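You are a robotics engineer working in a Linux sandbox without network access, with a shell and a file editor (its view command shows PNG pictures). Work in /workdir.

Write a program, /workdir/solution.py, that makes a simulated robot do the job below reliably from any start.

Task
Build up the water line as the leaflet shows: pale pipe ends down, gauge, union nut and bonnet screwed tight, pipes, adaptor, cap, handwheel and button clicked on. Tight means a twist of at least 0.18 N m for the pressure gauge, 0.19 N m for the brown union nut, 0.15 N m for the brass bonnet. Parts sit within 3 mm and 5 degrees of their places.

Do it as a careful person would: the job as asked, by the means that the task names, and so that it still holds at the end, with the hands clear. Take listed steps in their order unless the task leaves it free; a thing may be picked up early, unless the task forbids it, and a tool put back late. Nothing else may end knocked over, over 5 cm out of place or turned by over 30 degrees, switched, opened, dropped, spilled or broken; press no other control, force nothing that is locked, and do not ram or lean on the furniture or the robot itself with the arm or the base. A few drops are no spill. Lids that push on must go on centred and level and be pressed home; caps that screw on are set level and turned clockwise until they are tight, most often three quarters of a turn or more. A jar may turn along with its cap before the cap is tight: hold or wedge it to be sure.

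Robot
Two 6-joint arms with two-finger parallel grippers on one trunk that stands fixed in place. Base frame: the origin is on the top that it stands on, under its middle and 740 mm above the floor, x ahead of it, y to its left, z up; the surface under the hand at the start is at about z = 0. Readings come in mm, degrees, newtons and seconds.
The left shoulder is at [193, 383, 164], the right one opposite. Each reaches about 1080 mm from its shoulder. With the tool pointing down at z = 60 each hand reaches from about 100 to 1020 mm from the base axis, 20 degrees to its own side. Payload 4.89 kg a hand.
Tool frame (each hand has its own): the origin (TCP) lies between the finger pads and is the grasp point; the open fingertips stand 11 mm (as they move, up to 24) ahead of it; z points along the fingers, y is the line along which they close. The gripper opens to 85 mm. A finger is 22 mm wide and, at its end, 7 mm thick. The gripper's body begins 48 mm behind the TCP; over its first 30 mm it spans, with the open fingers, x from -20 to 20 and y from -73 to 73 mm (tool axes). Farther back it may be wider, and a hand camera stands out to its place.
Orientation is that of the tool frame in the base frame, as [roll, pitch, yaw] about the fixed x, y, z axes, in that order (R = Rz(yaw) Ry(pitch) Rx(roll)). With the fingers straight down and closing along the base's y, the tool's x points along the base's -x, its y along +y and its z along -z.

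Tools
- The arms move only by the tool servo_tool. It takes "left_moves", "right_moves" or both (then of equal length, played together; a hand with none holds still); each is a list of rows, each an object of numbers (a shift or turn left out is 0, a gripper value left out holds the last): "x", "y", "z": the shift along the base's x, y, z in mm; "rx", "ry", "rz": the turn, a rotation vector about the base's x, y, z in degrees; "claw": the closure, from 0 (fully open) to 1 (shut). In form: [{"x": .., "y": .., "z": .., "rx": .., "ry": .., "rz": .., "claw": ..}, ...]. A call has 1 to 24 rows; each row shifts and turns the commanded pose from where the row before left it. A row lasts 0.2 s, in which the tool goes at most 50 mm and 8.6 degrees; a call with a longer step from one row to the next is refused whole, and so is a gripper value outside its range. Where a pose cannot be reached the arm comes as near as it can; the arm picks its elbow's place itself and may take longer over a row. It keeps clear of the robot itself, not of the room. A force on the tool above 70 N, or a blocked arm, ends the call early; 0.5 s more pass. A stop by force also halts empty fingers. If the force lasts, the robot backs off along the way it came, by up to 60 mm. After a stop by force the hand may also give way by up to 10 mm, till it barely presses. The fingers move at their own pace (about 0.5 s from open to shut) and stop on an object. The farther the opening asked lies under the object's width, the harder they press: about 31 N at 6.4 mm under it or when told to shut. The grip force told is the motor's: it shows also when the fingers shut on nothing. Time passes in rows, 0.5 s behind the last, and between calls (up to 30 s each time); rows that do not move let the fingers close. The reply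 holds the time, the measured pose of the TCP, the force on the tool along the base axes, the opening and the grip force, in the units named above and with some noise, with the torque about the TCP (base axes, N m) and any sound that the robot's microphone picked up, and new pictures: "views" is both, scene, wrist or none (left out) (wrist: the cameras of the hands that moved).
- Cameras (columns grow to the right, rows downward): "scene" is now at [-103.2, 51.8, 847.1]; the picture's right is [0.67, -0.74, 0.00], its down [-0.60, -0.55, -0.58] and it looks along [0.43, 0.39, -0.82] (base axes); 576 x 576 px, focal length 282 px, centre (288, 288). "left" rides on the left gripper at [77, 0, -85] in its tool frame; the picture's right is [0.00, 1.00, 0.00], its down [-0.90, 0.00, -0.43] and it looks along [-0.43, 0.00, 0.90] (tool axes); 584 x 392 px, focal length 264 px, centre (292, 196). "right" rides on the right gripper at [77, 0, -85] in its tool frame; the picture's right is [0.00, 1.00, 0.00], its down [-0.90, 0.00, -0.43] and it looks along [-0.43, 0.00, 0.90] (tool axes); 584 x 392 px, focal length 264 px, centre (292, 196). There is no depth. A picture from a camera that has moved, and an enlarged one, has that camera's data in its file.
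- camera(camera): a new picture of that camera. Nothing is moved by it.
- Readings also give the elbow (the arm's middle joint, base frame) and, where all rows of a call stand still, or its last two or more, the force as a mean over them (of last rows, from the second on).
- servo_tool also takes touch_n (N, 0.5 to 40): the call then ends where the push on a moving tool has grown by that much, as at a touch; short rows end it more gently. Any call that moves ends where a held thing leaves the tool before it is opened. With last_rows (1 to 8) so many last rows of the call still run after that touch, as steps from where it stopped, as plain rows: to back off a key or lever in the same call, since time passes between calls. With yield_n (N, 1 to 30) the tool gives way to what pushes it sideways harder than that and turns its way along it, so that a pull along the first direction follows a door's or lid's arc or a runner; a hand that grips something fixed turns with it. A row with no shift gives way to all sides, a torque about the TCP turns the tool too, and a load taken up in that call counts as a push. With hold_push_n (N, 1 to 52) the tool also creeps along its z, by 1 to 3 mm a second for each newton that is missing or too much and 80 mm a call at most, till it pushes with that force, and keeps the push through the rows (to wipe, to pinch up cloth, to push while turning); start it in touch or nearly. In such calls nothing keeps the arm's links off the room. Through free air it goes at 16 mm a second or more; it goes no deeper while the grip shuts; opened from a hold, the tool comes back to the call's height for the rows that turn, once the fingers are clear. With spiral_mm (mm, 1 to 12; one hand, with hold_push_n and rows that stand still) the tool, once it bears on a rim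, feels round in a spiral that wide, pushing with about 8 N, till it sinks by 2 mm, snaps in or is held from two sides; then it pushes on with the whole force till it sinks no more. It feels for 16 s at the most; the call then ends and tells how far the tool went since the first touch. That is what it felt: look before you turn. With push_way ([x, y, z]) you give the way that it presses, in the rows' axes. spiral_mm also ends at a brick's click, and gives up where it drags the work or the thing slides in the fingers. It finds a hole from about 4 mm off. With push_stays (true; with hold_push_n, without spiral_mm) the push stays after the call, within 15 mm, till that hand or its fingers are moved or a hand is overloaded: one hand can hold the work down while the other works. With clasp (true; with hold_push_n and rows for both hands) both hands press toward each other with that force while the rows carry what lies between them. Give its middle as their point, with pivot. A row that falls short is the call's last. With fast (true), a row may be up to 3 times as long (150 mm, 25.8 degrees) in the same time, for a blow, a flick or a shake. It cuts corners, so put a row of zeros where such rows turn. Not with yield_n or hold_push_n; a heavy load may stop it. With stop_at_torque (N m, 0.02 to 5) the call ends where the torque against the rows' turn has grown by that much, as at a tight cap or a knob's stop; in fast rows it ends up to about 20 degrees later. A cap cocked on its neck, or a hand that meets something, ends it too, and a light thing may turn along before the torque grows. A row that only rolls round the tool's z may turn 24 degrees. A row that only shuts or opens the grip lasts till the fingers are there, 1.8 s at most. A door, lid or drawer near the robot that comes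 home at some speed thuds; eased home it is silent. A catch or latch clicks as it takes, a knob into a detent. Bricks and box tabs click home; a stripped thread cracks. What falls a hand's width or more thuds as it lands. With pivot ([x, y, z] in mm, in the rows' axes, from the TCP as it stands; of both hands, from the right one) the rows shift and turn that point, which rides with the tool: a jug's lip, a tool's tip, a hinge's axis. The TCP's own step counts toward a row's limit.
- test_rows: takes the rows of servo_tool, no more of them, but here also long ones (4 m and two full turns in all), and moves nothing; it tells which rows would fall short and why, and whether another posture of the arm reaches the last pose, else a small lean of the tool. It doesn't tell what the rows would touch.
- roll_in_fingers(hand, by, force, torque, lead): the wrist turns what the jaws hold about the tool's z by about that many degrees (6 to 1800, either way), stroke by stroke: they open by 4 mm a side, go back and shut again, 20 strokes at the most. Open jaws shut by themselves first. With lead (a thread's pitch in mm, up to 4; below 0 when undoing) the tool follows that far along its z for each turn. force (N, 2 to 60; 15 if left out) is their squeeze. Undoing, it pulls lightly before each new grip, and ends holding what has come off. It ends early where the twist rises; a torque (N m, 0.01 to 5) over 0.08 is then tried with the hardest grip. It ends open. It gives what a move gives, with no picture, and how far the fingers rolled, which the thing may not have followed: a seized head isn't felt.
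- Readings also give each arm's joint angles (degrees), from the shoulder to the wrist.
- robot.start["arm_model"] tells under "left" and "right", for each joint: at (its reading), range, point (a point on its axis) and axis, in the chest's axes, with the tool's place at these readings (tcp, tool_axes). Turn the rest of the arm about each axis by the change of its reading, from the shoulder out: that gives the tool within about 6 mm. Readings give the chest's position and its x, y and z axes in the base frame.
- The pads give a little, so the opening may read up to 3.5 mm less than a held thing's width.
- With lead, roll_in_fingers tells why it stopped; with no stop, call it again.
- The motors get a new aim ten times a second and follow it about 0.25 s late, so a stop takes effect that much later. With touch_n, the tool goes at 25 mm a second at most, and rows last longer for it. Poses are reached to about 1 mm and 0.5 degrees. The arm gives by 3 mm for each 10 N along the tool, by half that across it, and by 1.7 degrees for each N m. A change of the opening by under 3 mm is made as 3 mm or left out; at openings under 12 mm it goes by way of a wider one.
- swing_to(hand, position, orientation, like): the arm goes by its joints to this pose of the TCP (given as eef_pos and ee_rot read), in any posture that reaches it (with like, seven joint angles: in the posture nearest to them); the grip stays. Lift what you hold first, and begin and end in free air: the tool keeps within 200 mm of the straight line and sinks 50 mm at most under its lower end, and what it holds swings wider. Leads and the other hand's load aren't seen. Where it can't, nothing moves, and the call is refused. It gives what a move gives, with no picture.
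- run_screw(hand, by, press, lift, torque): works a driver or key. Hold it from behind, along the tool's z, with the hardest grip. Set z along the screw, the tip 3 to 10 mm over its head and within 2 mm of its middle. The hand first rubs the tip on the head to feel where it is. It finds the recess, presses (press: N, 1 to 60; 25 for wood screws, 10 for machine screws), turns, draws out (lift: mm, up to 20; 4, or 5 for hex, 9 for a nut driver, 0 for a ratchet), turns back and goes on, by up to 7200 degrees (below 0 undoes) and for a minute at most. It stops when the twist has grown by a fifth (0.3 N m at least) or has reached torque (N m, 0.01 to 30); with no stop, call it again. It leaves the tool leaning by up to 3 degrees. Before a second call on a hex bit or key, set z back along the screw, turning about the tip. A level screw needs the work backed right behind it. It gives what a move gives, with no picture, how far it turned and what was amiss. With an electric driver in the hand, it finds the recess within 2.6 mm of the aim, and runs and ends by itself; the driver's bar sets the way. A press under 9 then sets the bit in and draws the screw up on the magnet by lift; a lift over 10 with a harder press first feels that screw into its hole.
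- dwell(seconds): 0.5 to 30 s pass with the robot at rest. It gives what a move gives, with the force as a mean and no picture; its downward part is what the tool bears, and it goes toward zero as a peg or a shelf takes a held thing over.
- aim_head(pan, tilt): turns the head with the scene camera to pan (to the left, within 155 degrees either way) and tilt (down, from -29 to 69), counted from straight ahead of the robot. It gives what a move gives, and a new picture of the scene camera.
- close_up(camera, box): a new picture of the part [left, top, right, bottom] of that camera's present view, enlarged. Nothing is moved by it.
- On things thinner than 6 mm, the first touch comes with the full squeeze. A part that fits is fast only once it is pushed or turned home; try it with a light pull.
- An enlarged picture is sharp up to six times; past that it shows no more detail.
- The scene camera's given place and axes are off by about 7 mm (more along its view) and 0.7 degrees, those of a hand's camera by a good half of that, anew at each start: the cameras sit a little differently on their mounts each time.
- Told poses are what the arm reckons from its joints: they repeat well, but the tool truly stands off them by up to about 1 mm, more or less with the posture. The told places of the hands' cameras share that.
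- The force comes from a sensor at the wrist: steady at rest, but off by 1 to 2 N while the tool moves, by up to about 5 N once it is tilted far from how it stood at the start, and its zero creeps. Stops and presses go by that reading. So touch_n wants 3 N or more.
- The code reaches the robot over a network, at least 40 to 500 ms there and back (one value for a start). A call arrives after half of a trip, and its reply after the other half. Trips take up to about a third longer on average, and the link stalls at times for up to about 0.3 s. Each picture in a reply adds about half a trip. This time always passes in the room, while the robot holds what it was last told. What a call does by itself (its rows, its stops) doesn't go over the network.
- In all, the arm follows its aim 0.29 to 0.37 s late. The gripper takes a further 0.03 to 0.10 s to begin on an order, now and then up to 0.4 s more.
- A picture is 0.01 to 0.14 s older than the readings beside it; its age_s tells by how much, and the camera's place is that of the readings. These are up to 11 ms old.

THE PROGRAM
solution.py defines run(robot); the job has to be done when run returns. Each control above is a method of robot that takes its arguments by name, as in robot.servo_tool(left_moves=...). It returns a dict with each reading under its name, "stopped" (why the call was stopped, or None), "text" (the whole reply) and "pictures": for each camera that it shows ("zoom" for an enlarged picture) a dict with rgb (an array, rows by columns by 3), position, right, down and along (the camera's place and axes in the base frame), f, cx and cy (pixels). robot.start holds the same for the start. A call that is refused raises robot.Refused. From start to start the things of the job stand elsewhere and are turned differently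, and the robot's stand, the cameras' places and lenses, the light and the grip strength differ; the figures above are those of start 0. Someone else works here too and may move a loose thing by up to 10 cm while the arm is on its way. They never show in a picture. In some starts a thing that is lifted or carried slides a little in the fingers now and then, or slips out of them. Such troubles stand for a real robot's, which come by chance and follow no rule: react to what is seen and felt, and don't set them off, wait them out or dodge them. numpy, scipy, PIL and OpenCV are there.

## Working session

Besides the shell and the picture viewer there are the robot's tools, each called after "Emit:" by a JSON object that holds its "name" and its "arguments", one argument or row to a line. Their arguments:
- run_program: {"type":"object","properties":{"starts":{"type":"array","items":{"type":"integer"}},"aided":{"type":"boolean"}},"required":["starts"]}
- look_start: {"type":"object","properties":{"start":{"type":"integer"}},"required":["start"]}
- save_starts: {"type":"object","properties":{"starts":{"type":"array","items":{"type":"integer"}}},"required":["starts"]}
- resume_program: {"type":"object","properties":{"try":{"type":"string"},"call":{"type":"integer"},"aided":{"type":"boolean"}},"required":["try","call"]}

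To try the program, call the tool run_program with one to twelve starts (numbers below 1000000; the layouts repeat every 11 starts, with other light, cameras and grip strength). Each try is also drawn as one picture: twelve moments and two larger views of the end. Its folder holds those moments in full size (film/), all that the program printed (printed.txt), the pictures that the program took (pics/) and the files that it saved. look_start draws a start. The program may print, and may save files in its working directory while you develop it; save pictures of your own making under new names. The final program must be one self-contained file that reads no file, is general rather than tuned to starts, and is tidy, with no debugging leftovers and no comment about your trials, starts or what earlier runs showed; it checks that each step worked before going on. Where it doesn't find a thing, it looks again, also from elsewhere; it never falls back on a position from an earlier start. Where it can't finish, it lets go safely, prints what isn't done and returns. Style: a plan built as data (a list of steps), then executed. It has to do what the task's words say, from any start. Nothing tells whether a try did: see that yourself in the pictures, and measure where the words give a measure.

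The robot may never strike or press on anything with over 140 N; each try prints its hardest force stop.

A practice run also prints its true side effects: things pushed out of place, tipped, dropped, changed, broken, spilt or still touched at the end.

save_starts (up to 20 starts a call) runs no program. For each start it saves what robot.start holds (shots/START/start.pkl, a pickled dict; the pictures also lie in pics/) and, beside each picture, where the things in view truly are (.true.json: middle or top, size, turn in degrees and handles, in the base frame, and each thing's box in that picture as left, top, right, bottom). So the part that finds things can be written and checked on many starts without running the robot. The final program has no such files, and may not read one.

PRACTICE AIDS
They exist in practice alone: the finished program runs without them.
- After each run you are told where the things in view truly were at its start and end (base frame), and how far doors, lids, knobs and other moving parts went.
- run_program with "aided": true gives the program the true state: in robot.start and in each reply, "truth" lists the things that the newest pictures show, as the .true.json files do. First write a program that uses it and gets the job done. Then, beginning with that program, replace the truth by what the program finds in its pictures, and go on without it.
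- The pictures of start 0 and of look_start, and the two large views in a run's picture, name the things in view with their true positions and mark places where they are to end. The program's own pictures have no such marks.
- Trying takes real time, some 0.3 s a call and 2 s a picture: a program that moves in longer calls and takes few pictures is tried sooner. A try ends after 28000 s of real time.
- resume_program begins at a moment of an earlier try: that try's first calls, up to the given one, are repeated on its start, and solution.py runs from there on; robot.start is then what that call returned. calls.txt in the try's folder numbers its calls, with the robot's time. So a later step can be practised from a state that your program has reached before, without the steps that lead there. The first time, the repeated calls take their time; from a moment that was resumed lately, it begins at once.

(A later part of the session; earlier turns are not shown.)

```bash
cd /workdir; cat src/10_head.py src/20_shape.py src/30_data.py
```

```text
"""Builds up the water line of the leaflet with the arm that stands nearest to its manifold.

Every part is a solid of revolution. Its outline serves to find it in the hand camera's pictures, to measure
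its pose (on the bench, in the fingers and on the line), to choose grips and to keep the arm clear of it.
Lengths are in mm and angles in degrees. A pose is a 4 x 4 matrix; a part's origin is the middle of the end
that goes down, and its z runs along its axis.
"""
import heapq
from contextlib import contextmanager, suppress
from dataclasses import dataclass
from functools import cache, cached_property
from itertools import islice, product

import cv2
import numpy as np
from scipy import ndimage
from scipy.optimize import least_squares
from scipy.spatial.distance import cdist
from scipy.spatial.transform import Rotation

UP = np.array([0.0, 0.0, 1.0])


class Trouble(Exception):
    """An attempt went wrong; the step looks again and starts over."""


class Shortfall(Trouble):
    """The controller would not take the arm all the way."""


def again(attempts, action):
    """Calls an action with the number of the attempt till it gets through; the last trouble is passed on."""
    for attempt in range(attempts - 1):
        try:
            return action(attempt)
        except Trouble as trouble:
            print(f"Looking again: {trouble}.")
    return action(attempts - 1)


# ---------------------------------------------------------------- poses

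def pose(shift=(0, 0, 0), turn=(0, 0, 0)):
    """The pose with this position and this rotation vector."""
    result = np.eye(4)
    result[:3, :3] = Rotation.from_rotvec(turn, degrees=True).as_matrix()
    result[:3, 3] = shift
    return result


def spin(angle):
    return pose(turn=(0, 0, angle))


def pitch(angle):
    return pose(turn=(0, angle, 0))


def along(length):
    return pose((0, 0, length))


def about(centre, angle):
    """The turn about the upright line through a point."""
    return pose(centre) @ spin(angle) @ pose(-centre)


def sites(rows):
    """The upright poses for rows of x, y, z and heading."""
    rows = np.asarray(rows, float)
    frames = np.tile(np.eye(4), (len(rows), 1, 1))
    frames[:, :3, :3] = Rotation.from_rotvec(rows[:, 3:] * UP, degrees=True).as_matrix()
    frames[:, :3, 3] = rows[:, :3]
    return frames


def invert(frame):
    return np.linalg.inv(frame)


def apply(frame, points):
    return np.asarray(points, float) @ frame[:3, :3].T + frame[:3, 3]


def apply_all(frames, points):
    """The points in each of many poses."""
    return points @ frames[:, :3, :3].swapaxes(1, 2) + frames[:, None, :3, 3]


def placed(frame, edges):
    """Points and directions in a pose."""
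    return apply(frame, edges[0]), edges[1] @ frame[:3, :3].T


def difference(start, end):
    """Shift and rotation vector, in base axes, that lead from one pose to another."""
    turn = Rotation.from_matrix(end[:3, :3] @ start[:3, :3].T).as_rotvec(degrees=True)
    return np.r_[end[:3, 3] - start[:3, 3], turn]


def lean(frame):
    """Angle between a pose's z and the vertical."""
    return float(np.degrees(np.arccos(np.clip(frame[2, 2], -1, 1))))


def spun_like(frame, other):
    """A pose, turned about its own z to lie as near as it can to another."""
    between = frame[:3, :3].T @ other[:3, :3]
    return frame @ spin(np.degrees(np.arctan2(between[1, 0] - between[0, 1], between[0, 0] + between[1, 1])))


def slant(tool):
    """Angle between the fingers and straight down."""
    return 180 - lean(tool)


def norm(vectors):
    return np.linalg.norm(vectors, axis=-1)


def unit(vectors):
    return vectors / np.maximum(norm(vectors), 1e-9)[..., None]


def dot(a, b):
    return np.sum(a * b, axis=-1)


def lattice(*axes):
    """All combinations of the given coordinates, one a row."""
    return np.stack(np.meshgrid(*axes, indexing="ij"), -1).reshape(-1, len(axes)).astype(float)


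def segment_distance(points, start, end):
    way = end - start
    share = np.clip(dot(points - start, way) / dot(way, way), 0, 1)
    return norm(points - start - share[..., None] * way)


# ---------------------------------------------------------------- shapes

# How each material differs from the bench in log(red / green), log(blue / green) and log(brightness): mean, spread
COLOURS = (
    ("bench", (0.00, 0.00, 0.00), (0.03, 0.03, 0.25)),
    ("bench", (0.02, -0.01, -0.55), (0.035, 0.035, 0.30)),
    ("brown", (0.45, -0.17, -0.60), (0.06, 0.06, 0.45)),
    ("brown", (0.33, -0.04, -0.03), (0.06, 0.04, 0.18)),
    ("pale", (0.23, 0.00, 0.30), (0.04, 0.05, 0.20)),
    ("blue", (-0.38, 0.46, -0.10), (0.17, 0.09, 0.40)),
    ("brass", (0.24, -0.41, -0.60), (0.08, 0.12, 0.45)),
    ("brass", (0.21, -0.16, 0.15), (0.04, 0.09, 0.25)),
    ("red", (0.85, -0.02, -0.15), (0.20, 0.07, 0.35)),
    ("orange", (0.52, -0.13, 0.18), (0.10, 0.10, 0.20)),
    ("black", (0.09, 0.10, -0.75), (0.03, 0.04, 0.30)),
    ("white", (0.08, 0.12, 0.55), (0.03, 0.035, 0.18)),
    ("steel", (0.08, 0.08, -0.05), (0.045, 0.055, 0.45)),
    ("wood", (0.25, -0.15, -0.05), (0.035, 0.045, 0.22)),
)
MATERIALS = list(dict.fromkeys(name for name, _, _ in COLOURS))


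def revolve(section, angle):
    """Points or vectors (radial, axial) turned about the axis by angles in radians."""
    radial, axial = np.asarray(section, float).T
    return np.stack(np.broadcast_arrays(radial * np.cos(angle), radial * np.sin(angle), axial), -1)


class Shape:
    """A solid of revolution, from its outline: (radius, height, material up to the next corner), anticlockwise.

    rough lists the corners that are truly ribbed or six-sided; their edges are trusted less.
    """

    CELL = 0.2

    def __init__(self, *outline, rough=()):
        self.corners = np.array([corner[:2] for corner in outline], float)
        self.materials = np.array([MATERIALS.index(corner[2]) for corner in outline])
        self.radius, self.height = self.corners.max(0)
        self.middle = np.array([0, 0, self.height / 2])
        self.reach = float(norm(self.corners - [0, self.height / 2]).max())
        self.faces = list(zip(self.corners, np.roll(self.corners, -1, 0)))
        self.trust = np.where(np.isin(np.arange(len(outline)), rough), 0.3, 1.0)

    @cached_property
    def section(self):
        """Material of each cell of the half section, 0 for air."""
        pixels = np.rint(self.corners / self.CELL + [0, 1]).astype(np.int32)
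        size = pixels.max(0)[::-1] + 2
        solid = cv2.fillPoly(np.zeros(size, np.uint8), [pixels], 1)
        skin = np.zeros(size, np.uint8)
        for a, b, material in zip(pixels, np.roll(pixels, -1, 0), self.materials):
            if a[0] + b[0] > 0:
                cv2.line(skin, a.tolist(), b.tolist(), int(material))
        nearest = ndimage.distance_transform_edt(skin == 0, return_distances=False, return_indices=True)
        return skin[tuple(nearest)] * solid

    @cached_property
    def core(self):
        """The half section less a thin skin, so that a surface does not hide itself."""
        return cv2.erode((self.section > 0).astype(np.uint8), np.ones((3, 3), np.uint8))

    def _look_up(self, table, points):
        row = np.clip(points[..., 2] / self.CELL + 1.5, 0, table.shape[0] - 1).astype(int)
        column = np.minimum(np.hypot(points[..., 0], points[..., 1]) / self.CELL + 0.5, table.shape[1] - 1)
        return table[row, column.astype(int)]

    def cast(self, eye, rays):
        """The material that each ray from the eye meets first, 0 for none."""
        depth = dot(self.middle - eye, rays)[:, None] + np.arange(-self.reach, self.reach, 0.8)
        met = self._look_up(self.section, eye + depth[..., None] * rays[:, None])
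        return met[np.arange(len(met)), (met > 0).argmax(1)]

    @cached_property
    def looks(self):
        """How the shape looks from afar, at each five degrees off its axis, on a plane across the line of sight.

        Gives points of a lattice followed by points on edges, the materials at the first (0: the band about the
        outline; -1: tells nothing), and the directions of the second.
        """
        fine, sides = (self.reach + 6) / 22, np.arange(-22, 23)
        across, kept = lattice(sides, sides) * fine, lattice(sides, sides) @ [1, 3] % 10 == 0
        looks = []
        for angle in range(0, 181, 5):
            frame = pose(self.middle) @ pitch(angle)
            eye = apply(frame, [0, 0, 400])
            met = self.cast(eye, unit(apply(frame, np.c_[across, 0 * kept]) - eye)).astype(np.int32)
            gap = ndimage.distance_transform_edt(met.reshape(len(sides), -1) == 0).ravel() * fine
            points, directions = placed(invert(frame), self.edges(eye))
            some = np.searchsorted(np.cumsum(norm(directions)), np.linspace(0.01, 0.99, 60) * norm(directions).sum())
            points = points[some, :2] / (1 - points[some, 2:] / 400)
            looks.append((np.float32(np.r_[across[kept], points]),
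                          np.where((gap == 0) | ((gap > 1.8) & (gap < 6.5)), met, -1)[kept],
                          np.float32(directions[some, :2])))
        return [np.array(series) for series in zip(*looks)]

    @cached_property
    def main(self):
        """The materials that make up a good share of what is seen."""
        areas = np.bincount(self.looks[1][self.looks[1] > 0])
        return np.flatnonzero(areas > 0.15 * areas.sum())

    def look(self, frames, eye, project):
        """The looks in these poses, as they fall in a picture: pixels with materials, and pixels with directions."""
        middles, axes = frames[:, :3] @ np.r_[self.middle, 1], frames[:, :3, 2]
        sight = unit(eye - middles)
        second = unit(np.cross(axes, sight) + [1e-6, 0, 0])
        centres = project(middles)
        basis = np.float32(np.stack([project(middles + way) - centres for way in (np.cross(second, sight), second)], 1))
        angles = np.degrees(np.arccos(np.clip(dot(axes, sight), -1, 1)))
        points, materials, directions = (series[np.rint(angles / 5).astype(int)] for series in self.looks)
        areas, edges = np.split(np.float32(centres[:, None]) + points @ basis, [materials.shape[1]], 1)
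        return areas, materials, edges, directions @ basis

    def hides(self, eye, points):
        steps = np.arange(0.7, 2 * self.reach, 0.7)[:, None]
        return self._look_up(self.core, points[:, None] + steps * unit(eye - points)[:, None]).any(1)

    @cached_property
    def rims(self):
        """Points round each corner, their directions, the normals of the faces there, and which are creases."""
        normals = unit(np.roll(self.corners, -1, 0) - self.corners)[:, ::-1] * [1, -1]
        creases = (dot(normals, np.roll(normals, 1, 0)) < 0.82) | (self.materials != np.roll(self.materials, 1))
        counts = np.where(self.corners[:, 0] > 0, 24 + 2 * self.corners[:, 0], 0).astype(int)
        corner = np.repeat(np.arange(len(counts)), counts)
        angle = np.concatenate([np.linspace(0, 2 * np.pi, count, endpoint=False) for count in counts])
        faces = np.stack([revolve(normals[corner - 1], angle), revolve(normals[corner], angle)])
        ways = revolve([1, 0], angle + np.pi / 2) * self.trust[corner, None]
        return revolve(self.corners[corner], angle), ways, faces, creases[corner]

    def edges(self, eye):
        """Points and directions (as long as their trust) of the rims and flanks that show as edges from the eye."""
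        rims, ways, faces, creases = self.rims
        facing = (dot(faces, eye - rims) > 0).sum(0)
        shown = (facing == 1) | (creases & (facing == 2))
        points, directions = [rims[shown]], [ways[shown]]
        for (start, end), trust in zip(self.faces, np.maximum(self.trust, np.roll(self.trust, -1))):
            widening, rise = end - start
            grazing = (rise * start[0] + widening * (eye[2] - start[1])) / (rise * np.hypot(*eye[:2]) + 1e-9)
            if rise > 1 and start[0] > 0 and abs(grazing) < 1:
                flank = np.linspace(start, end, int(rise / 1.5) + 3)[1:-1]
                for angle in np.arctan2(eye[1], eye[0]) + np.array([-1, 1]) * np.arccos(grazing):
                    points.append(revolve(flank, angle))
                    directions.append(np.tile(trust * revolve(unit(end - start), angle), (len(flank), 1)))
        points, directions = np.concatenate(points), np.concatenate(directions)
        seen = ~self.hides(eye, points)
        return points[seen], directions[seen]

    def skin(self, spacing):
        """Points all over the surface."""
        rings = np.concatenate([np.linspace(a, b, int(norm(b - a) / spacing) + 2)[:-1] for a, b in self.faces])
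        counts = (2 * np.pi * rings[:, 0] / spacing).astype(int) + 1
        angles = [np.linspace(0, 2 * np.pi, count, endpoint=False) for count in counts]
        return revolve(np.repeat(rings, counts, 0), np.concatenate(angles))

    def resting(self, leaning):
        """The pose on a level surface through the origin, with the middle over it and the axis leaning toward x."""
        frame = pitch(leaning) @ pose(-self.middle)
        lowest = frame[2, 3] + np.min(self.corners[:, 1] * frame[2, 2] - self.corners[:, 0] * abs(frame[0, 2]))
        return along(-lowest) @ frame

    @cached_property
    def weight(self):
        """Height of the centre of mass."""
        row, column = np.nonzero(self.section)
        return np.average((row - 1) * self.CELL, weights=column)

    @cached_property
    def settles(self):
        """For each whole degree of lean, the lean to which the shape falls when it is let go on a level surface."""
        angles = np.radians(np.arange(181))[:, None]
        height = np.max((self.weight - self.corners[:, 1]) * np.cos(angles) + self.corners[:, 0] * np.sin(angles), 1)
        leans = np.arange(181)
        for _ in range(180):
            around = np.clip(leans[:, None] + np.arange(-3, 4), 0, 180)
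            leans = around[np.arange(181), height[around].argmin(1)]
        return leans

    @property
    def rests(self):
        return np.unique(self.settles)


# ---------------------------------------------------------------- the kit

@dataclass(frozen=True, eq=False)
class Part:
    name: str
    shape: Shape
    bands: tuple          # where fingers may hold it: (lowest height, highest height, width); the first is for fitting
    tips: float           # the fingertips' height on the part when it is held from above for fitting
    squeeze: float = 85   # how far under its width the jaws are told to shut
    soft: bool = False    # whether the grip squashes it

    @cached_property
    def skin(self):
        return self.shape.skin(1.4)


def pipe(name, length, tips):
    outline = Shape((11, 0, "pale"), (12.5, 0.5, "pale"), (12.5, 20, "brown"), (12.5, length - 0.2, "brown"),
                    (11, length, "brown"))
    return Part(name, outline, ((2, length - 1, 25),), tips)


LONG_PIPE = pipe("long brown pipe", 85, tips=62)
SHORT_PIPE = pipe("short brown pipe", 52, tips=30)
ADAPTOR = Part("blue adaptor", Shape(
    (12.8, 0, "blue"), (17, 0, "blue"), (16.9, 30, "blue"), (10.2, 30, "brass"), (10, 42.6, "brass"),
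    (6, 42.6, "brass"), (6, 18, "blue"), (12.8, 18, "blue"), rough=[2]), ((0, 30, 34),), tips=10)
STRAINER = Part("orange strainer washer", Shape(
    (0, 0, "steel"), (5, 0, "steel"), (5.3, 12.3, "orange"), (9.3, 12.3, "orange"), (9.4, 16, "orange"),
    (3.9, 16, "orange"), (3.9, 12, "black"), (0, 12, "black")), ((12, 16, 18.5), (0, 12, 10.3)), tips=11, squeeze=3)
GAUGE = Part("pressure gauge", Shape(
    (10, 0, "brass"), (15.4, 0, "brass"), (15.4, 17, "brass"), (6.7, 17, "brass"), (6.7, 24, "black"),
    (24, 24, "black"), (26, 26, "black"), (26.3, 41, "steel"), (26.5, 46, "steel"), (24.5, 46.4, "white"),
    (0, 46.4, "white"), (0, 14, "brass"), (10, 14, "brass"), rough=[0, 1, 2, 3, 4, 12]), ((26, 46, 52.5),), tips=27)
GASKET = Part("black union gasket", Shape(
    (9, 0, "black"), (12, 0, "black"), (12, 7.2, "black"), (18, 7.2, "black"), (18, 11.2, "black"),
    (8.9, 11, "black")), ((7, 11, 36), (0, 7, 24)), tips=6, squeeze=12, soft=True)
TAIL = Part("brown union tail", Shape(
    (6, 0, "brown"), (8.2, 0, "brown"), (8.5, 5.5, "brown"), (18.5, 5.5, "brown"), (18.5, 9.8, "brown"),
    (16, 10.1, "brown"), (16, 35, "brown"), (12.75, 35, "brown"), (12.75, 17, "brown"), (6, 17, "brown")),
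    ((11, 35, 31.5), (5, 10, 37)), tips=16)
NUT = Part("brown union nut", Shape(
    (20.7, 0, "brown"), (26.5, 0, "brown"), (26.6, 20.8, "brown"), (25, 23, "brown"), (16.6, 23, "brown"),
    (16.7, 18.7, "brown"), (20.7, 18.7, "brown"), rough=[1, 2]), ((0, 21, 53),), tips=5)
CAP = Part("white test cap", Shape(
    (12.8, 0, "white"), (16.3, 0, "white"), (16.3, 20.5, "white"), (14.1, 24.2, "white"), (0, 24.2, "white"),
    (0, 19.5, "white"), (12.8, 19.5, "white")), ((0, 22, 32.5),), tips=7)
JUMPER = Part("brass jumper", Shape(
    (0, 0, "red"), (8.6, 0, "red"), (8.7, 3, "brass"), (9, 4.8, "brass"), (3, 5.2, "brass"), (3, 28.8, "brass"),
    (0, 29, "brass")), ((6, 29, 6), (0, 5, 18)), tips=20)
BONNET = Part("brass bonnet", Shape(
    (4.2, 0, "brass"), (9.7, 0, "brass"), (10, 8, "brass"), (14.1, 8, "brass"), (14.1, 22, "brass"),
    (4.2, 22, "brass"), (4.3, 56.5, "brass"), (0, 56.5, "brass"), (0, 20, "brass"), (4.2, 20, "brass"),
    rough=[3, 4]), ((8, 22, 31), (24, 57, 9)), tips=11)
DOME = Part("chrome cover dome", Shape(
    (24, 0, "steel"), (26.1, 0, "steel"), (25.3, 10, "steel"), (24, 18, "steel"), (17, 22.4, "steel"),
    (5.1, 23, "steel"), (5.1, 20, "steel"), (17, 19.5, "steel"), (22, 17, "steel")), ((0, 11, 52),), tips=2.5)
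HANDWHEEL = Part("red handwheel", Shape(
    (4.7, 0, "red"), (8.5, 0, "red"), (8.5, 10, "red"), (23.3, 10, "red"), (23.5, 20, "red"), (22, 22.2, "red"),
    (5.4, 21.6, "red"), (5.4, 16, "red"), (0, 16, "red"), (0, 13, "red"), (4.7, 13, "red"), rough=[3, 4]),
    ((10, 21, 46),), tips=7)
BUTTON = Part("blue index button", Shape(
    (0, 0, "blue"), (4.7, 0, "blue"), (4.7, 4.7, "blue"), (8.4, 4.7, "blue"), (8.5, 11.8, "blue"), (7, 13.4, "blue"),
    (0, 13.4, "blue")), ((5, 12, 17),), tips=6)

PARTS = (LONG_PIPE, SHORT_PIPE, ADAPTOR, STRAINER, GAUGE, GASKET, TAIL, NUT, CAP, JUMPER, BONNET, DOME,
         HANDWHEEL, BUTTON)


@dataclass(frozen=True, eq=False)
class Port:
    """An upright opening of the manifold, whose origin is on the bench under its middle and whose y runs along it."""
    offset: float
    outer: float
    inner: float
    finished: float       # how tall it is with all its parts on

    RIM = 70.2
    middle, reach = np.array([0, 0, RIM]), 20

    @property
    def frame(self):
        return pose((0, self.offset, 0))

    @cached_property
    def shape(self):
        return Shape((self.inner, 0, "brown"), (self.outer, 0, "brown"), (self.outer, self.RIM, "brown"),
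                     (self.inner, self.RIM, "brown"))

    def edges(self, eye):
        points, directions = self.shape.edges(eye)
        rim = points[:, 2] == self.RIM
        return points[rim], directions[rim]


VALVE, UNION, TEE = PORTS = Port(-95, 14.6, 10.65, 136), Port(0, 19.1, 12.25, 145), Port(95, 16.3, 12.8, 200)


class Rims:
    """The rims of all three ports, as one model."""
    middle, reach = Port.middle, 115

    @staticmethod
    def edges(eye):
        rims = [placed(port.frame, port.edges(eye - port.frame[:3, 3])) for port in PORTS]
        return [np.concatenate(series) for series in zip(*rims)]


BOARD = (40, 140, 20)      # half width, half length and height of the manifold's board
RUN = (17, 136, 56)        # the same of the pipe run on it
EASEL_SLOPE = 1.4          # of the stands on which the leaflets lean back
```

```bash
cd /workdir; cat src/40_arm.py src/50_view.py
```

```text
# ---------------------------------------------------------------- the arm

FINGERS_DOWN = pitch(180)


def fingertips(opening):
    """How far the fingertips stand ahead of the TCP."""
    return float(np.sqrt(57 ** 2 - (opening / 2 - 4.5) ** 2) - 31.5)


def balls(points, radius):
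    return np.c_[points, np.full(len(points), radius)]


def gaps(bodies, other):
    """How far each of many bodies of balls keeps from another one."""
    spans = (cdist(body[:, :3], other[:, :3]) - other[:, 3] - body[:, 3:] for body in bodies)
    return np.array([span.min(initial=np.inf) for span in spans])


def pad_points(opening):
    """Points on the two fingers, in the tool frame."""
    half, tip = opening / 2, fingertips(opening)
    pad = lattice(np.linspace(-11, 11, 7), half + np.array([0, 3.5, 7]), tip - np.array([0, 8, 20, 36]))
    back = lattice([-8, -3, 3, 8], [half + 13], tip - np.array([6, 16, 28]))
    finger = np.r_[pad, back]
    return np.r_[finger, finger * [1, -1, 1]]


def hand_balls(opening):
    """Balls (x, y, z, radius) that fill the hand behind the fingers, with its camera, in the tool frame."""
    half, tip = opening / 2, fingertips(opening)
    links = np.array([[0, half + 12, tip - 42], [0, half + 17, tip - 52], [0, 0.7 * half + 27, 0.5 * tip - 66],
                      [0, 0.45 * half + 37, -80], [0, half / 2 + 6, tip - 58], [0, 20, -62], [0, 0, -62]])
    links = np.r_[links + [7, 0, 0], links - [7, 0, 0]]
    return np.r_[balls(np.r_[links, links * [1, -1, 1]], 14),
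                 balls(lattice([0], [0], [-110, -140, -175, -210, -242, -265]), 46),
                 balls(lattice([68, 88], [-12, 12], [-97, -115]), 19),
                 balls(lattice([-43], [-10, 10], [-94, -120]), 19)]


def lowest_of_hand(tool, opening):
    hand = np.r_[hand_balls(opening), balls(pad_points(opening), -2)]
    return float(np.min(apply(tool, hand[:, :3])[:, 2] - hand[:, 3]))


class Arm:
    """Kinematics of one six-joint arm. Joint values come as rows of six; the left arm mirrors the right one."""

    UPPER, FORE, OFFSET, WRIST, TOOL, LINK = 425.0, 392.0, 134.0, 100.0, 242.0, 72.0
    LOW, HIGH = np.array([-165, -80, 12, -60, 18, -171]), np.array([165, 100, 162, 265, 162, 171])
    MAST = np.array([[-65.0, 0, 0], [-90.0, 0, 600]])

    def __init__(self, side, start):
        self.shoulder = np.array(start["chest position"]) + start["arm_model"][side]["point"][0]
        self.mirror = np.array([1, 1 if side == "right" else -1, 1])
        self.halts = np.empty((0, 6))      # the joint values at which the controller would not go on

    def _links(self, joints):
        """The shoulder's axis, the upper arm, the forearm, the way of the wrist's link, and the tool's x and z."""
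        pan, lift, elbow, bend, swing, roll = np.radians(joints).T[..., None]
        ahead = np.c_[np.cos(pan), np.sin(pan), 0 * pan]
        aside = np.cross(UP, ahead)
        dip = lift + elbow - bend
        link = ahead * np.cos(dip) - UP * np.sin(dip)
        z = aside * np.cos(swing) - (UP * np.cos(dip) + ahead * np.sin(dip)) * np.sin(swing)
        x = -link * np.cos(roll) - np.cross(z, link) * np.sin(roll)
        upper = self.UPPER * (ahead * np.sin(lift) + UP * np.cos(lift))
        fore = self.FORE * (ahead * np.sin(lift + elbow) + UP * np.cos(lift + elbow))
        return [vector * self.mirror for vector in (aside, upper, fore, link, x, z)]

    def tool(self, joints):
        """The tool's pose for each row of joint values."""
        aside, upper, fore, link, x, z = self._links(joints)
        tcp = self.shoulder + upper + fore + self.OFFSET * aside + self.WRIST * link + self.TOOL * z
        frames = np.tile(np.eye(4), (len(joints), 1, 1))
        frames[:, :3] = np.stack([x, np.cross(z, x), z, tcp], -1)
        return frames

    def joints(self, frames):
        """Joint values for each tool pose, elbow up; a row of NaN where it is out of reach."""
        frames = np.asarray(frames)
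        x, z = frames[:, :3, 0] * self.mirror, frames[:, :3, 2] * self.mirror
        centre = (frames[:, :3, 3] - self.shoulder) * self.mirror - self.TOOL * z
        with np.errstate(invalid="ignore"):
            span = np.hypot(centre[:, 0], centre[:, 1])
            pan = np.arctan2(centre[:, 1], centre[:, 0]) - np.arcsin(self.OFFSET / span)
            ahead = np.c_[np.cos(pan), np.sin(pan), 0 * pan]
            swing = np.arccos(dot(z, np.cross(UP, ahead)))
            dip = np.arctan2(-dot(z, ahead), -z[:, 2])
            link = ahead * np.cos(dip)[:, None] - UP * np.sin(dip)[:, None]
            out, up = dot(centre - self.WRIST * link, ahead), centre[:, 2] - self.WRIST * link[:, 2]
            elbow = np.arccos((out ** 2 + up ** 2 - self.UPPER ** 2 - self.FORE ** 2) / (2 * self.UPPER * self.FORE))
            lift = np.arctan2(out, up) - np.arctan2(self.FORE * np.sin(elbow), self.UPPER + self.FORE * np.cos(elbow))
            roll = np.arctan2(-dot(x, np.cross(z, link)), -dot(x, link))
            joints = np.degrees(np.c_[pan, lift, elbow, lift + elbow - dip, swing, roll])
            joints[~((joints > self.LOW) & (joints < self.HIGH)).all(1) | (span < self.OFFSET + 20)] = np.nan
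        return joints

    def link_balls(self, joints):
        """Centres of balls of the radius LINK that fill the arm from the elbow to the wrist."""
        aside, upper, fore, link = self._links(joints)[:4]
        shares = [(0, 138, 0), (0, 60, 0), (0, 0, 0), (0.2, 0, 0), (0.4, 0, 0), (0.6, 0, 0), (0.8, 0, 0),
                  (1.03, -10, 0), (1, 60, 0), (1, 134, -20), (1, 134, 40)]
        return np.stack([self.shoulder + upper + a * fore + b * aside + c * link for a, b, c in shares], 1)

    def upper_gap(self, joints, columns):
        """How far the shoulder's housing and the upper arm keep from upright columns (x, y, top, radius)."""
        aside, upper = (vector[:, None] for vector in self._links(joints)[:2])
        shares = np.array([[0, 158], [0, 120], [0.13, 138], [0.26, 138], [0.4, 138], [0.55, 138]])
        offsets = (self.shoulder + shares[:, :1] * upper + shares[:, 1:] * aside)[:, :, None] - columns[:, :3]
        beside, above = norm(offsets[..., :2]) - columns[:, 3], offsets[..., 2]
        return np.hypot(np.maximum(beside, 0), np.maximum(above, 0)).min((1, 2), initial=np.inf) - 62

    def body(self, joints, opening):
        """For each row of joint values, balls (x, y, z, radius) that fill the whole arm with room to spare."""
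        aside, upper = self._links(joints)[:2]
        shares = np.r_[[[0, 0, -100], [0, 0, 0], [0, 70, 0]], lattice([0, 0.25, 0.5, 0.75], [138], [0])]
        near = np.stack([self.shoulder + a * upper + b * aside + c * UP for a, b, c in shares], 1)
        fingers = lattice([-5, 5], np.array([-1, 1]) * (opening / 2 + 5), fingertips(opening) - np.array([6, 18, 30]))
        hand = np.r_[hand_balls(opening), balls(fingers, 10)]
        centres = np.concatenate([apply_all(self.tool(joints), hand[:, :3]), near, self.link_balls(joints)], 1)
        radii = np.r_[hand[:, 3], np.full(centres.shape[1] - len(hand), self.LINK + 8)]
        return np.dstack([centres, np.tile(radii, (len(joints), 1))])

    def covers(self, joints, points):
        """Which of the points (one list for each row of joint values) lie in the base, shoulder or upper arm."""
        aside, upper = (vector[:, None] for vector in self._links(joints)[:2])
        root = self.shoulder + 138 * aside
        return (segment_distance(points, self.shoulder * [1, 1, 0], self.shoulder) < 78) \
            | (segment_distance(points, self.shoulder, root) < 72) | (segment_distance(points, root, root + upper) < 72)

    def self_gap(self, joints, opening):
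        """How much nearer the controller lets the arm come to the robot's own body."""
        aside, upper, fore, link, x, z = (vector[:, None] for vector in self._links(joints))
        wrist = self.shoulder + upper + fore + self.OFFSET * aside
        hand = np.array([[0, opening / 2 + 2, 2, 25], [0, -opening / 2 - 2, 2, 25], [84, 0, -102, 23],
                         [0, opening / 5 + 33, -53, 37], [0, -opening / 5 - 33, -53, 37], [0, 0, -150, 47],
                         [0, 0, -215, 47], [0, 0, -280, 47], [-43, 0, -110, 21]])
        centres = wrist + self.WRIST * link + hand[:, :1] * x + hand[:, 1:2] * np.cross(z, x) \
            + (self.TOOL + hand[:, 2:3]) * z
        centres = np.concatenate([centres, wrist + np.array([[13], [94]]) * link], 1)
        radii = np.r_[hand[:, 3], 75, 75]
        root = self.shoulder + 136 * aside
        body = np.minimum(segment_distance(centres, root, root + upper) - 78.5,
                          segment_distance(centres, self.shoulder * [1, 1, 0], self.shoulder) - 89)
        body = np.minimum(body, segment_distance(centres, *self.MAST) - 50) - radii
        forearm = segment_distance(centres[:, :5], self.shoulder + upper, self.shoulder + upper + fore) - 50 - radii[:5]
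        elbow = self.shoulder + upper + np.array([[0], [70], [140]]) * aside
        mast = segment_distance(np.concatenate([elbow, elbow[:, 2:] - 0.3 * upper], 1), *self.MAST) - 90
        return np.concatenate([body, forearm, mast], 1).min(1)


# ---------------------------------------------------------------- pictures

def behind_fingers(tool, opening, eye, points):
    """Which points the fingers and their links hide from the eye, or nearly."""
    half, tip = opening / 2, fingertips(opening)
    eye, points = apply(invert(tool), eye), apply(invert(tool), points)
    hidden = np.zeros(len(points), bool)
    for box in ([(-12, half - 1, tip - 45), (12, half + 14, tip + 1)],
                [(-21, half - 6, -90), (21, half + 36, tip - 38)], [(-24, -1, -90), (24, 45, -46)]):
        for side in (1, -1):
            with np.errstate(divide="ignore", invalid="ignore"):
                cuts = (np.array(box)[:, None] * [1, side, 1] - eye) / (points - eye)
            enter, leave = cuts.min(0).max(1), cuts.max(0).min(1)
            hidden |= (enter < leave) & (enter < 1)
    return hidden


class Lens:
    """A hand camera's pose and optics, with the fingers that stand in front of it."""

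    def __init__(self, frame, focal, centre, size, tool, opening):
        self.frame, self.focal, self.centre, self.size = frame, focal, centre, size
        self.tool, self.opening = tool, opening

    @property
    def eye(self):
        return self.frame[:3, 3]

    def project(self, points):
        local = (points - self.eye) @ self.frame[:3, :3]
        return self.centre + self.focal * local[..., :2] / np.maximum(local[..., 2:], 1)

    def rays(self, pixels):
        return unit(np.c_[(pixels - self.centre) / self.focal, np.ones(len(pixels))]) @ self.frame[:3, :3].T

    def scale(self, points):
        """Pixels to the millimetre at these points."""
        return self.focal / np.maximum((points - self.eye) @ self.frame[:3, 2], 1)

    def within(self, pixels):
        return ((pixels > 2) & (pixels < self.size - 3)).all(-1)

    def sees(self, points):
        return self.within(self.project(points)) & ~behind_fingers(self.tool, self.opening, self.eye, points)


class View(Lens):
    """A picture of a hand camera."""

    def __init__(self, picture, mount, tool, opening):
        axes = Rotation.from_matrix(np.column_stack([picture["right"], picture["down"], picture["along"]]))
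        self.told = pose(picture["position"], axes.as_rotvec(degrees=True))
        self.rgb, self.widened, self.fits = picture["rgb"], {}, None
        centre = np.array([picture["cx"], picture["cy"]]) - 0.5
        super().__init__(self.told @ mount, picture["f"], centre, np.array(self.rgb.shape[1::-1]), tool, opening)

    @cached_property
    def smooth(self):
        return cv2.GaussianBlur(self.rgb.astype(np.float32), (0, 0), 0.9)

    @property
    def colours(self):
        red, green, blue = np.moveaxis(np.log(self.smooth + 4), -1, 0)
        return np.stack([red - green, blue - green, (red + green + blue) / 3], -1)

    def find_tone(self, points):
        """The middling hue at these points."""
        return np.median(self.sample(self.colours, self.project(points[self.sees(points)])[:, None])[:, 0, :2], 0)

    def paint(self, tone):
        """Works out how well each pixel fits each material (0 to 255), given the bench's hue."""
        colours = self.colours
        off = norm(colours[::3, ::3, :2] - tone)
        colours -= np.median(colours[::3, ::3][off <= max(0.05, np.percentile(off, 5))], 0)
        chances = np.zeros((len(MATERIALS), *colours.shape[:2]), np.float32)
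        for name, mean, spread in COLOURS:
            offset, layer = (colours - np.float32(mean)) / np.float32(spread), chances[MATERIALS.index(name)]
            squares = np.einsum("ijk,ijk->ij", offset, offset)
            np.maximum(layer, float(np.prod(spread)) ** -0.5 / (1 + squares / 5) ** 2, out=layer)
        rays = self.rays(lattice(*[np.arange(0, side, 4) for side in self.size[::-1]])[:, ::-1])
        free = np.uint8(self.sees(self.eye + 300 * rays) & (rays[:, 2] < -0.3)).reshape(-1, self.size[0] // 4)
        free[-1] = free[:, -1] = 0
        self.fits = np.uint8(255.5 * cv2.resize(free, self.size.tolist()) * chances / np.maximum(chances.max(0), 3))

    def pick(self, layers, layer, pixels):
        """Values from 0 to 1 out of a stack of byte images."""
        column, row = (np.clip(pixels[..., k] + 0.5, 0, int(self.size[k]) - 1).astype(np.int32) for k in (0, 1))
        return layers.ravel().take((layer * self.size[1] + row) * self.size[0] + column) / np.float32(255)

    def likeness(self, shape, frames, tolerance):
        """How well colours and edges agree with a shape on the bench, in each of these poses (0 to 1)."""
        areas, materials, edges, directions = shape.look(frames, self.eye, self.project)
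        fits = self.pick(self.fits, np.maximum(materials, 0), areas)
        spilt = np.max([self.pick(self.fits, material, areas) for material in shape.main], 0) * (1 - fits)
        clear = self.edge_at(edges, directions, tolerance * self.focal / self.eye[2]).mean(1)
        return np.mean(fits, 1, where=materials > 0) * (1 - np.mean(spilt, 1, where=materials == 0)) * clear

    def project_plane(self, image, height):
        """An image of this view as it falls on the bench's cells at some height."""
        optics = np.array([[self.focal, 0, self.centre[0]], [0, self.focal, self.centre[1]], [0, 0, 1]])
        corner = np.r_[Bench.ORIGIN + Bench.CELL / 2, height] - self.eye
        cells = np.column_stack([[0, Bench.CELL, 0], [Bench.CELL, 0, 0], corner])
        return cv2.warpPerspective(image, optics @ self.frame[:3, :3].T @ cells, Bench.SIZE[::-1],
                                   flags=cv2.WARP_INVERSE_MAP | cv2.INTER_NEAREST)

    @cached_property
    def relief(self):
        """For each of eight directions, how clearly an edge runs across it at each pixel (0 to 1)."""
        dx, dy = (cv2.Sobel(self.smooth, cv2.CV_32F, *order) / 8 for order in ((1, 0), (0, 1)))
        slopes = np.stack([norm(dx * float(np.cos(a)) + dy * float(np.sin(a))) for a in np.arange(8) * np.pi / 8])
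        steepest = slopes.max(0)
        return np.uint8((slopes > 0.9 * steepest) * (255 * steepest ** 2 / (steepest ** 2 + 12)))

    def edge_at(self, pixels, directions, reach):
        """How clearly an edge runs in these directions, within some pixels of these."""
        size = 2 * int(reach) + 1
        if size not in self.widened:
            self.widened = dict(list(self.widened.items())[-1:])
            self.widened[size] = np.stack([cv2.dilate(layer, np.ones((size, size))) for layer in self.relief])
        layer = np.rint(np.arctan2(-directions[..., 0], directions[..., 1]) * 8 / np.pi).astype(int) % 8
        return self.pick(self.widened[size], layer, pixels)

    def merit(self, points, directions, shifts, tolerance):
        """How well these edges lie on the picture's edges, within a tolerance, after each of the shifts."""
        ways = self.project(points + directions) - self.project(points)
        clear = self.edge_at(self.project(points + shifts[:, None]), ways, tolerance * self.scale(points.mean(0)))
        return np.average(clear, 1, norm(directions))

    @staticmethod
    def sample(image, pixels):
        pixels = pixels.astype(np.float32)
        return cv2.remap(image, pixels[..., 0], pixels[..., 1], cv2.INTER_LINEAR, borderMode=cv2.BORDER_REPLICATE)

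    def across(self, points, directions):
        """Where edges should lie in the picture, and their normals there."""
        pixels = self.project(points)
        way = unit(self.project(points + 0.05 * directions) - pixels)
        return pixels, np.c_[way[:, 1], -way[:, 0]]

    def match(self, points, directions, distance):
        """The strongest nearby edge for each model point: its pixel, its normal and a weight (0 for none)."""
        pixels, normals = self.across(points, directions)
        reach = max(2, int(distance * self.scale(points.mean(0)) + 0.5))
        line = pixels[:, None] + np.arange(-reach - 2, reach + 3)[:, None] * normals[:, None]
        beside = 1.5 * np.c_[-normals[:, 1], normals[:, 0]][:, None]
        colours = sum(self.sample(self.smooth, line + side * beside) for side in (-1, 0, 1)) / 3
        contrast = norm(colours[:, 2:] - colours[:, :-2]) / 2
        steps, middle = np.arange(-reach, reach + 1), contrast[:, 1:-1]
        peaks = middle * (middle >= contrast[:, :-2]) * (middle >= contrast[:, 2:]) * np.exp(-(steps / reach) ** 2)
        best = peaks.argmax(1)
        before, peak, after = (contrast[np.arange(len(points)), best + k] for k in range(3))
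        offset = steps[best] + np.clip(0.5 * (before - after) / np.minimum(before - 2 * peak + after, -1e-6), -1, 1)
        found = pixels + offset[:, None] * normals
        return found, normals, norm(directions) * (peaks.max(1) > 1.2) * self.within(found) * peak / (peak + 4)

    def misfit(self, points, found, normals, weights):
        """Weighted distances, in mm at the points, between model points and their matched edges."""
        return dot(self.project(points) - found, normals) * weights / self.scale(points)


def visible_edges(model, frame, view, others=()):
    """The model's edges, in its own frame, that neither the fingers nor the other (shape, pose) pairs hide."""
    points, directions = model.edges(apply(invert(frame), view.eye))
    seen = view.sees(apply(frame, points))
    for shape, other in others:
        seen &= ~shape.hides(apply(invert(other), view.eye), apply(invert(other) @ frame, points))
    return points[seen], directions[seen]


def steps(reach, step):
    """A lattice about zero, out to the reach along each axis."""
    return lattice(*[np.arange(-int(far / step), int(far / step) + 1) * step for far in reach])


def locate(model, views, guess, spread, reach, axes=np.eye(4), others=(), tolerance=0.5):
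    """Lays a model's edges on those in the views; gives its pose and the share of its edges that were found.

    The model is shifted along the axes and turned about its middle: spread tells how far each of these six
    values may well lie from the guess (0: not at all), and reach how far they are searched.
    """
    spread, pivot = np.array(spread, float), pose(apply(guess, model.middle) - axes[:3, 3]) @ axes
    free, nominal = spread > 0, invert(pivot) @ guess

    def place(values):
        return pivot @ pose(values[:3], values[3:]) @ nominal

    def oddness(values):
        return 0.012 * np.log1p((values[..., free] / spread[free]) ** 2).sum(-1)

    def search(turn):
        frame, shifts = place(np.r_[0, 0, 0, turn]), steps(reach[:3], 1.7 * tolerance)
        values = np.c_[shifts, np.tile(turn, (len(shifts), 1))]
        merits = -oddness(values)
        for view in views:
            edges = placed(frame, [half[::2] for half in visible_edges(model, frame, view, others)])
            if len(edges[0]) >= 6:
                merits += view.merit(*edges, shifts @ axes[:3, :3].T, tolerance) / len(views)
        return merits.max(), values[merits.argmax()]

    def refine(values):
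        for distance in (2.6 * tolerance, 2 * tolerance, 0.7, 0.6):
            frame = place(values)
            seen = [(view, visible_edges(model, frame, view, others)) for view in views]
            seen = [(view, edges, view.match(*placed(frame, edges), distance))
                    for view, edges in seen if len(edges[0]) >= 12]
            if not seen:
                return values, 0.0

            def misfits(trial):
                values[free] = trial
                moved = place(values)
                return np.concatenate([view.misfit(apply(moved, edges[0]), *match) for view, edges, match in seen])

            def residuals(trial):
                misfit = misfits(trial)
                softened = misfit / (1 + (3 * misfit / distance) ** 2) ** 0.25
                return np.r_[25 * softened * np.sqrt(len(seen) / len(misfit)), trial / spread[free]]

            left = misfits(least_squares(residuals, values[free], x_scale=spread[free], max_nfev=10).x)
        found = np.abs(left) < 0.4 * np.concatenate([match[2] for _, _, match in seen])
        return values, np.average(found, weights=np.concatenate([norm(edges[1]) for _, edges, _ in seen]))

    turns = steps(reach[3:], np.degrees(2.5 * tolerance / model.reach))
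    starts = sorted(map(search, turns), key=lambda start: -start[0])[:3]
    values, support = max((refine(values) for _, values in starts), key=lambda end: end[1] - oddness(end[0]))
    return place(values), float(support)
```

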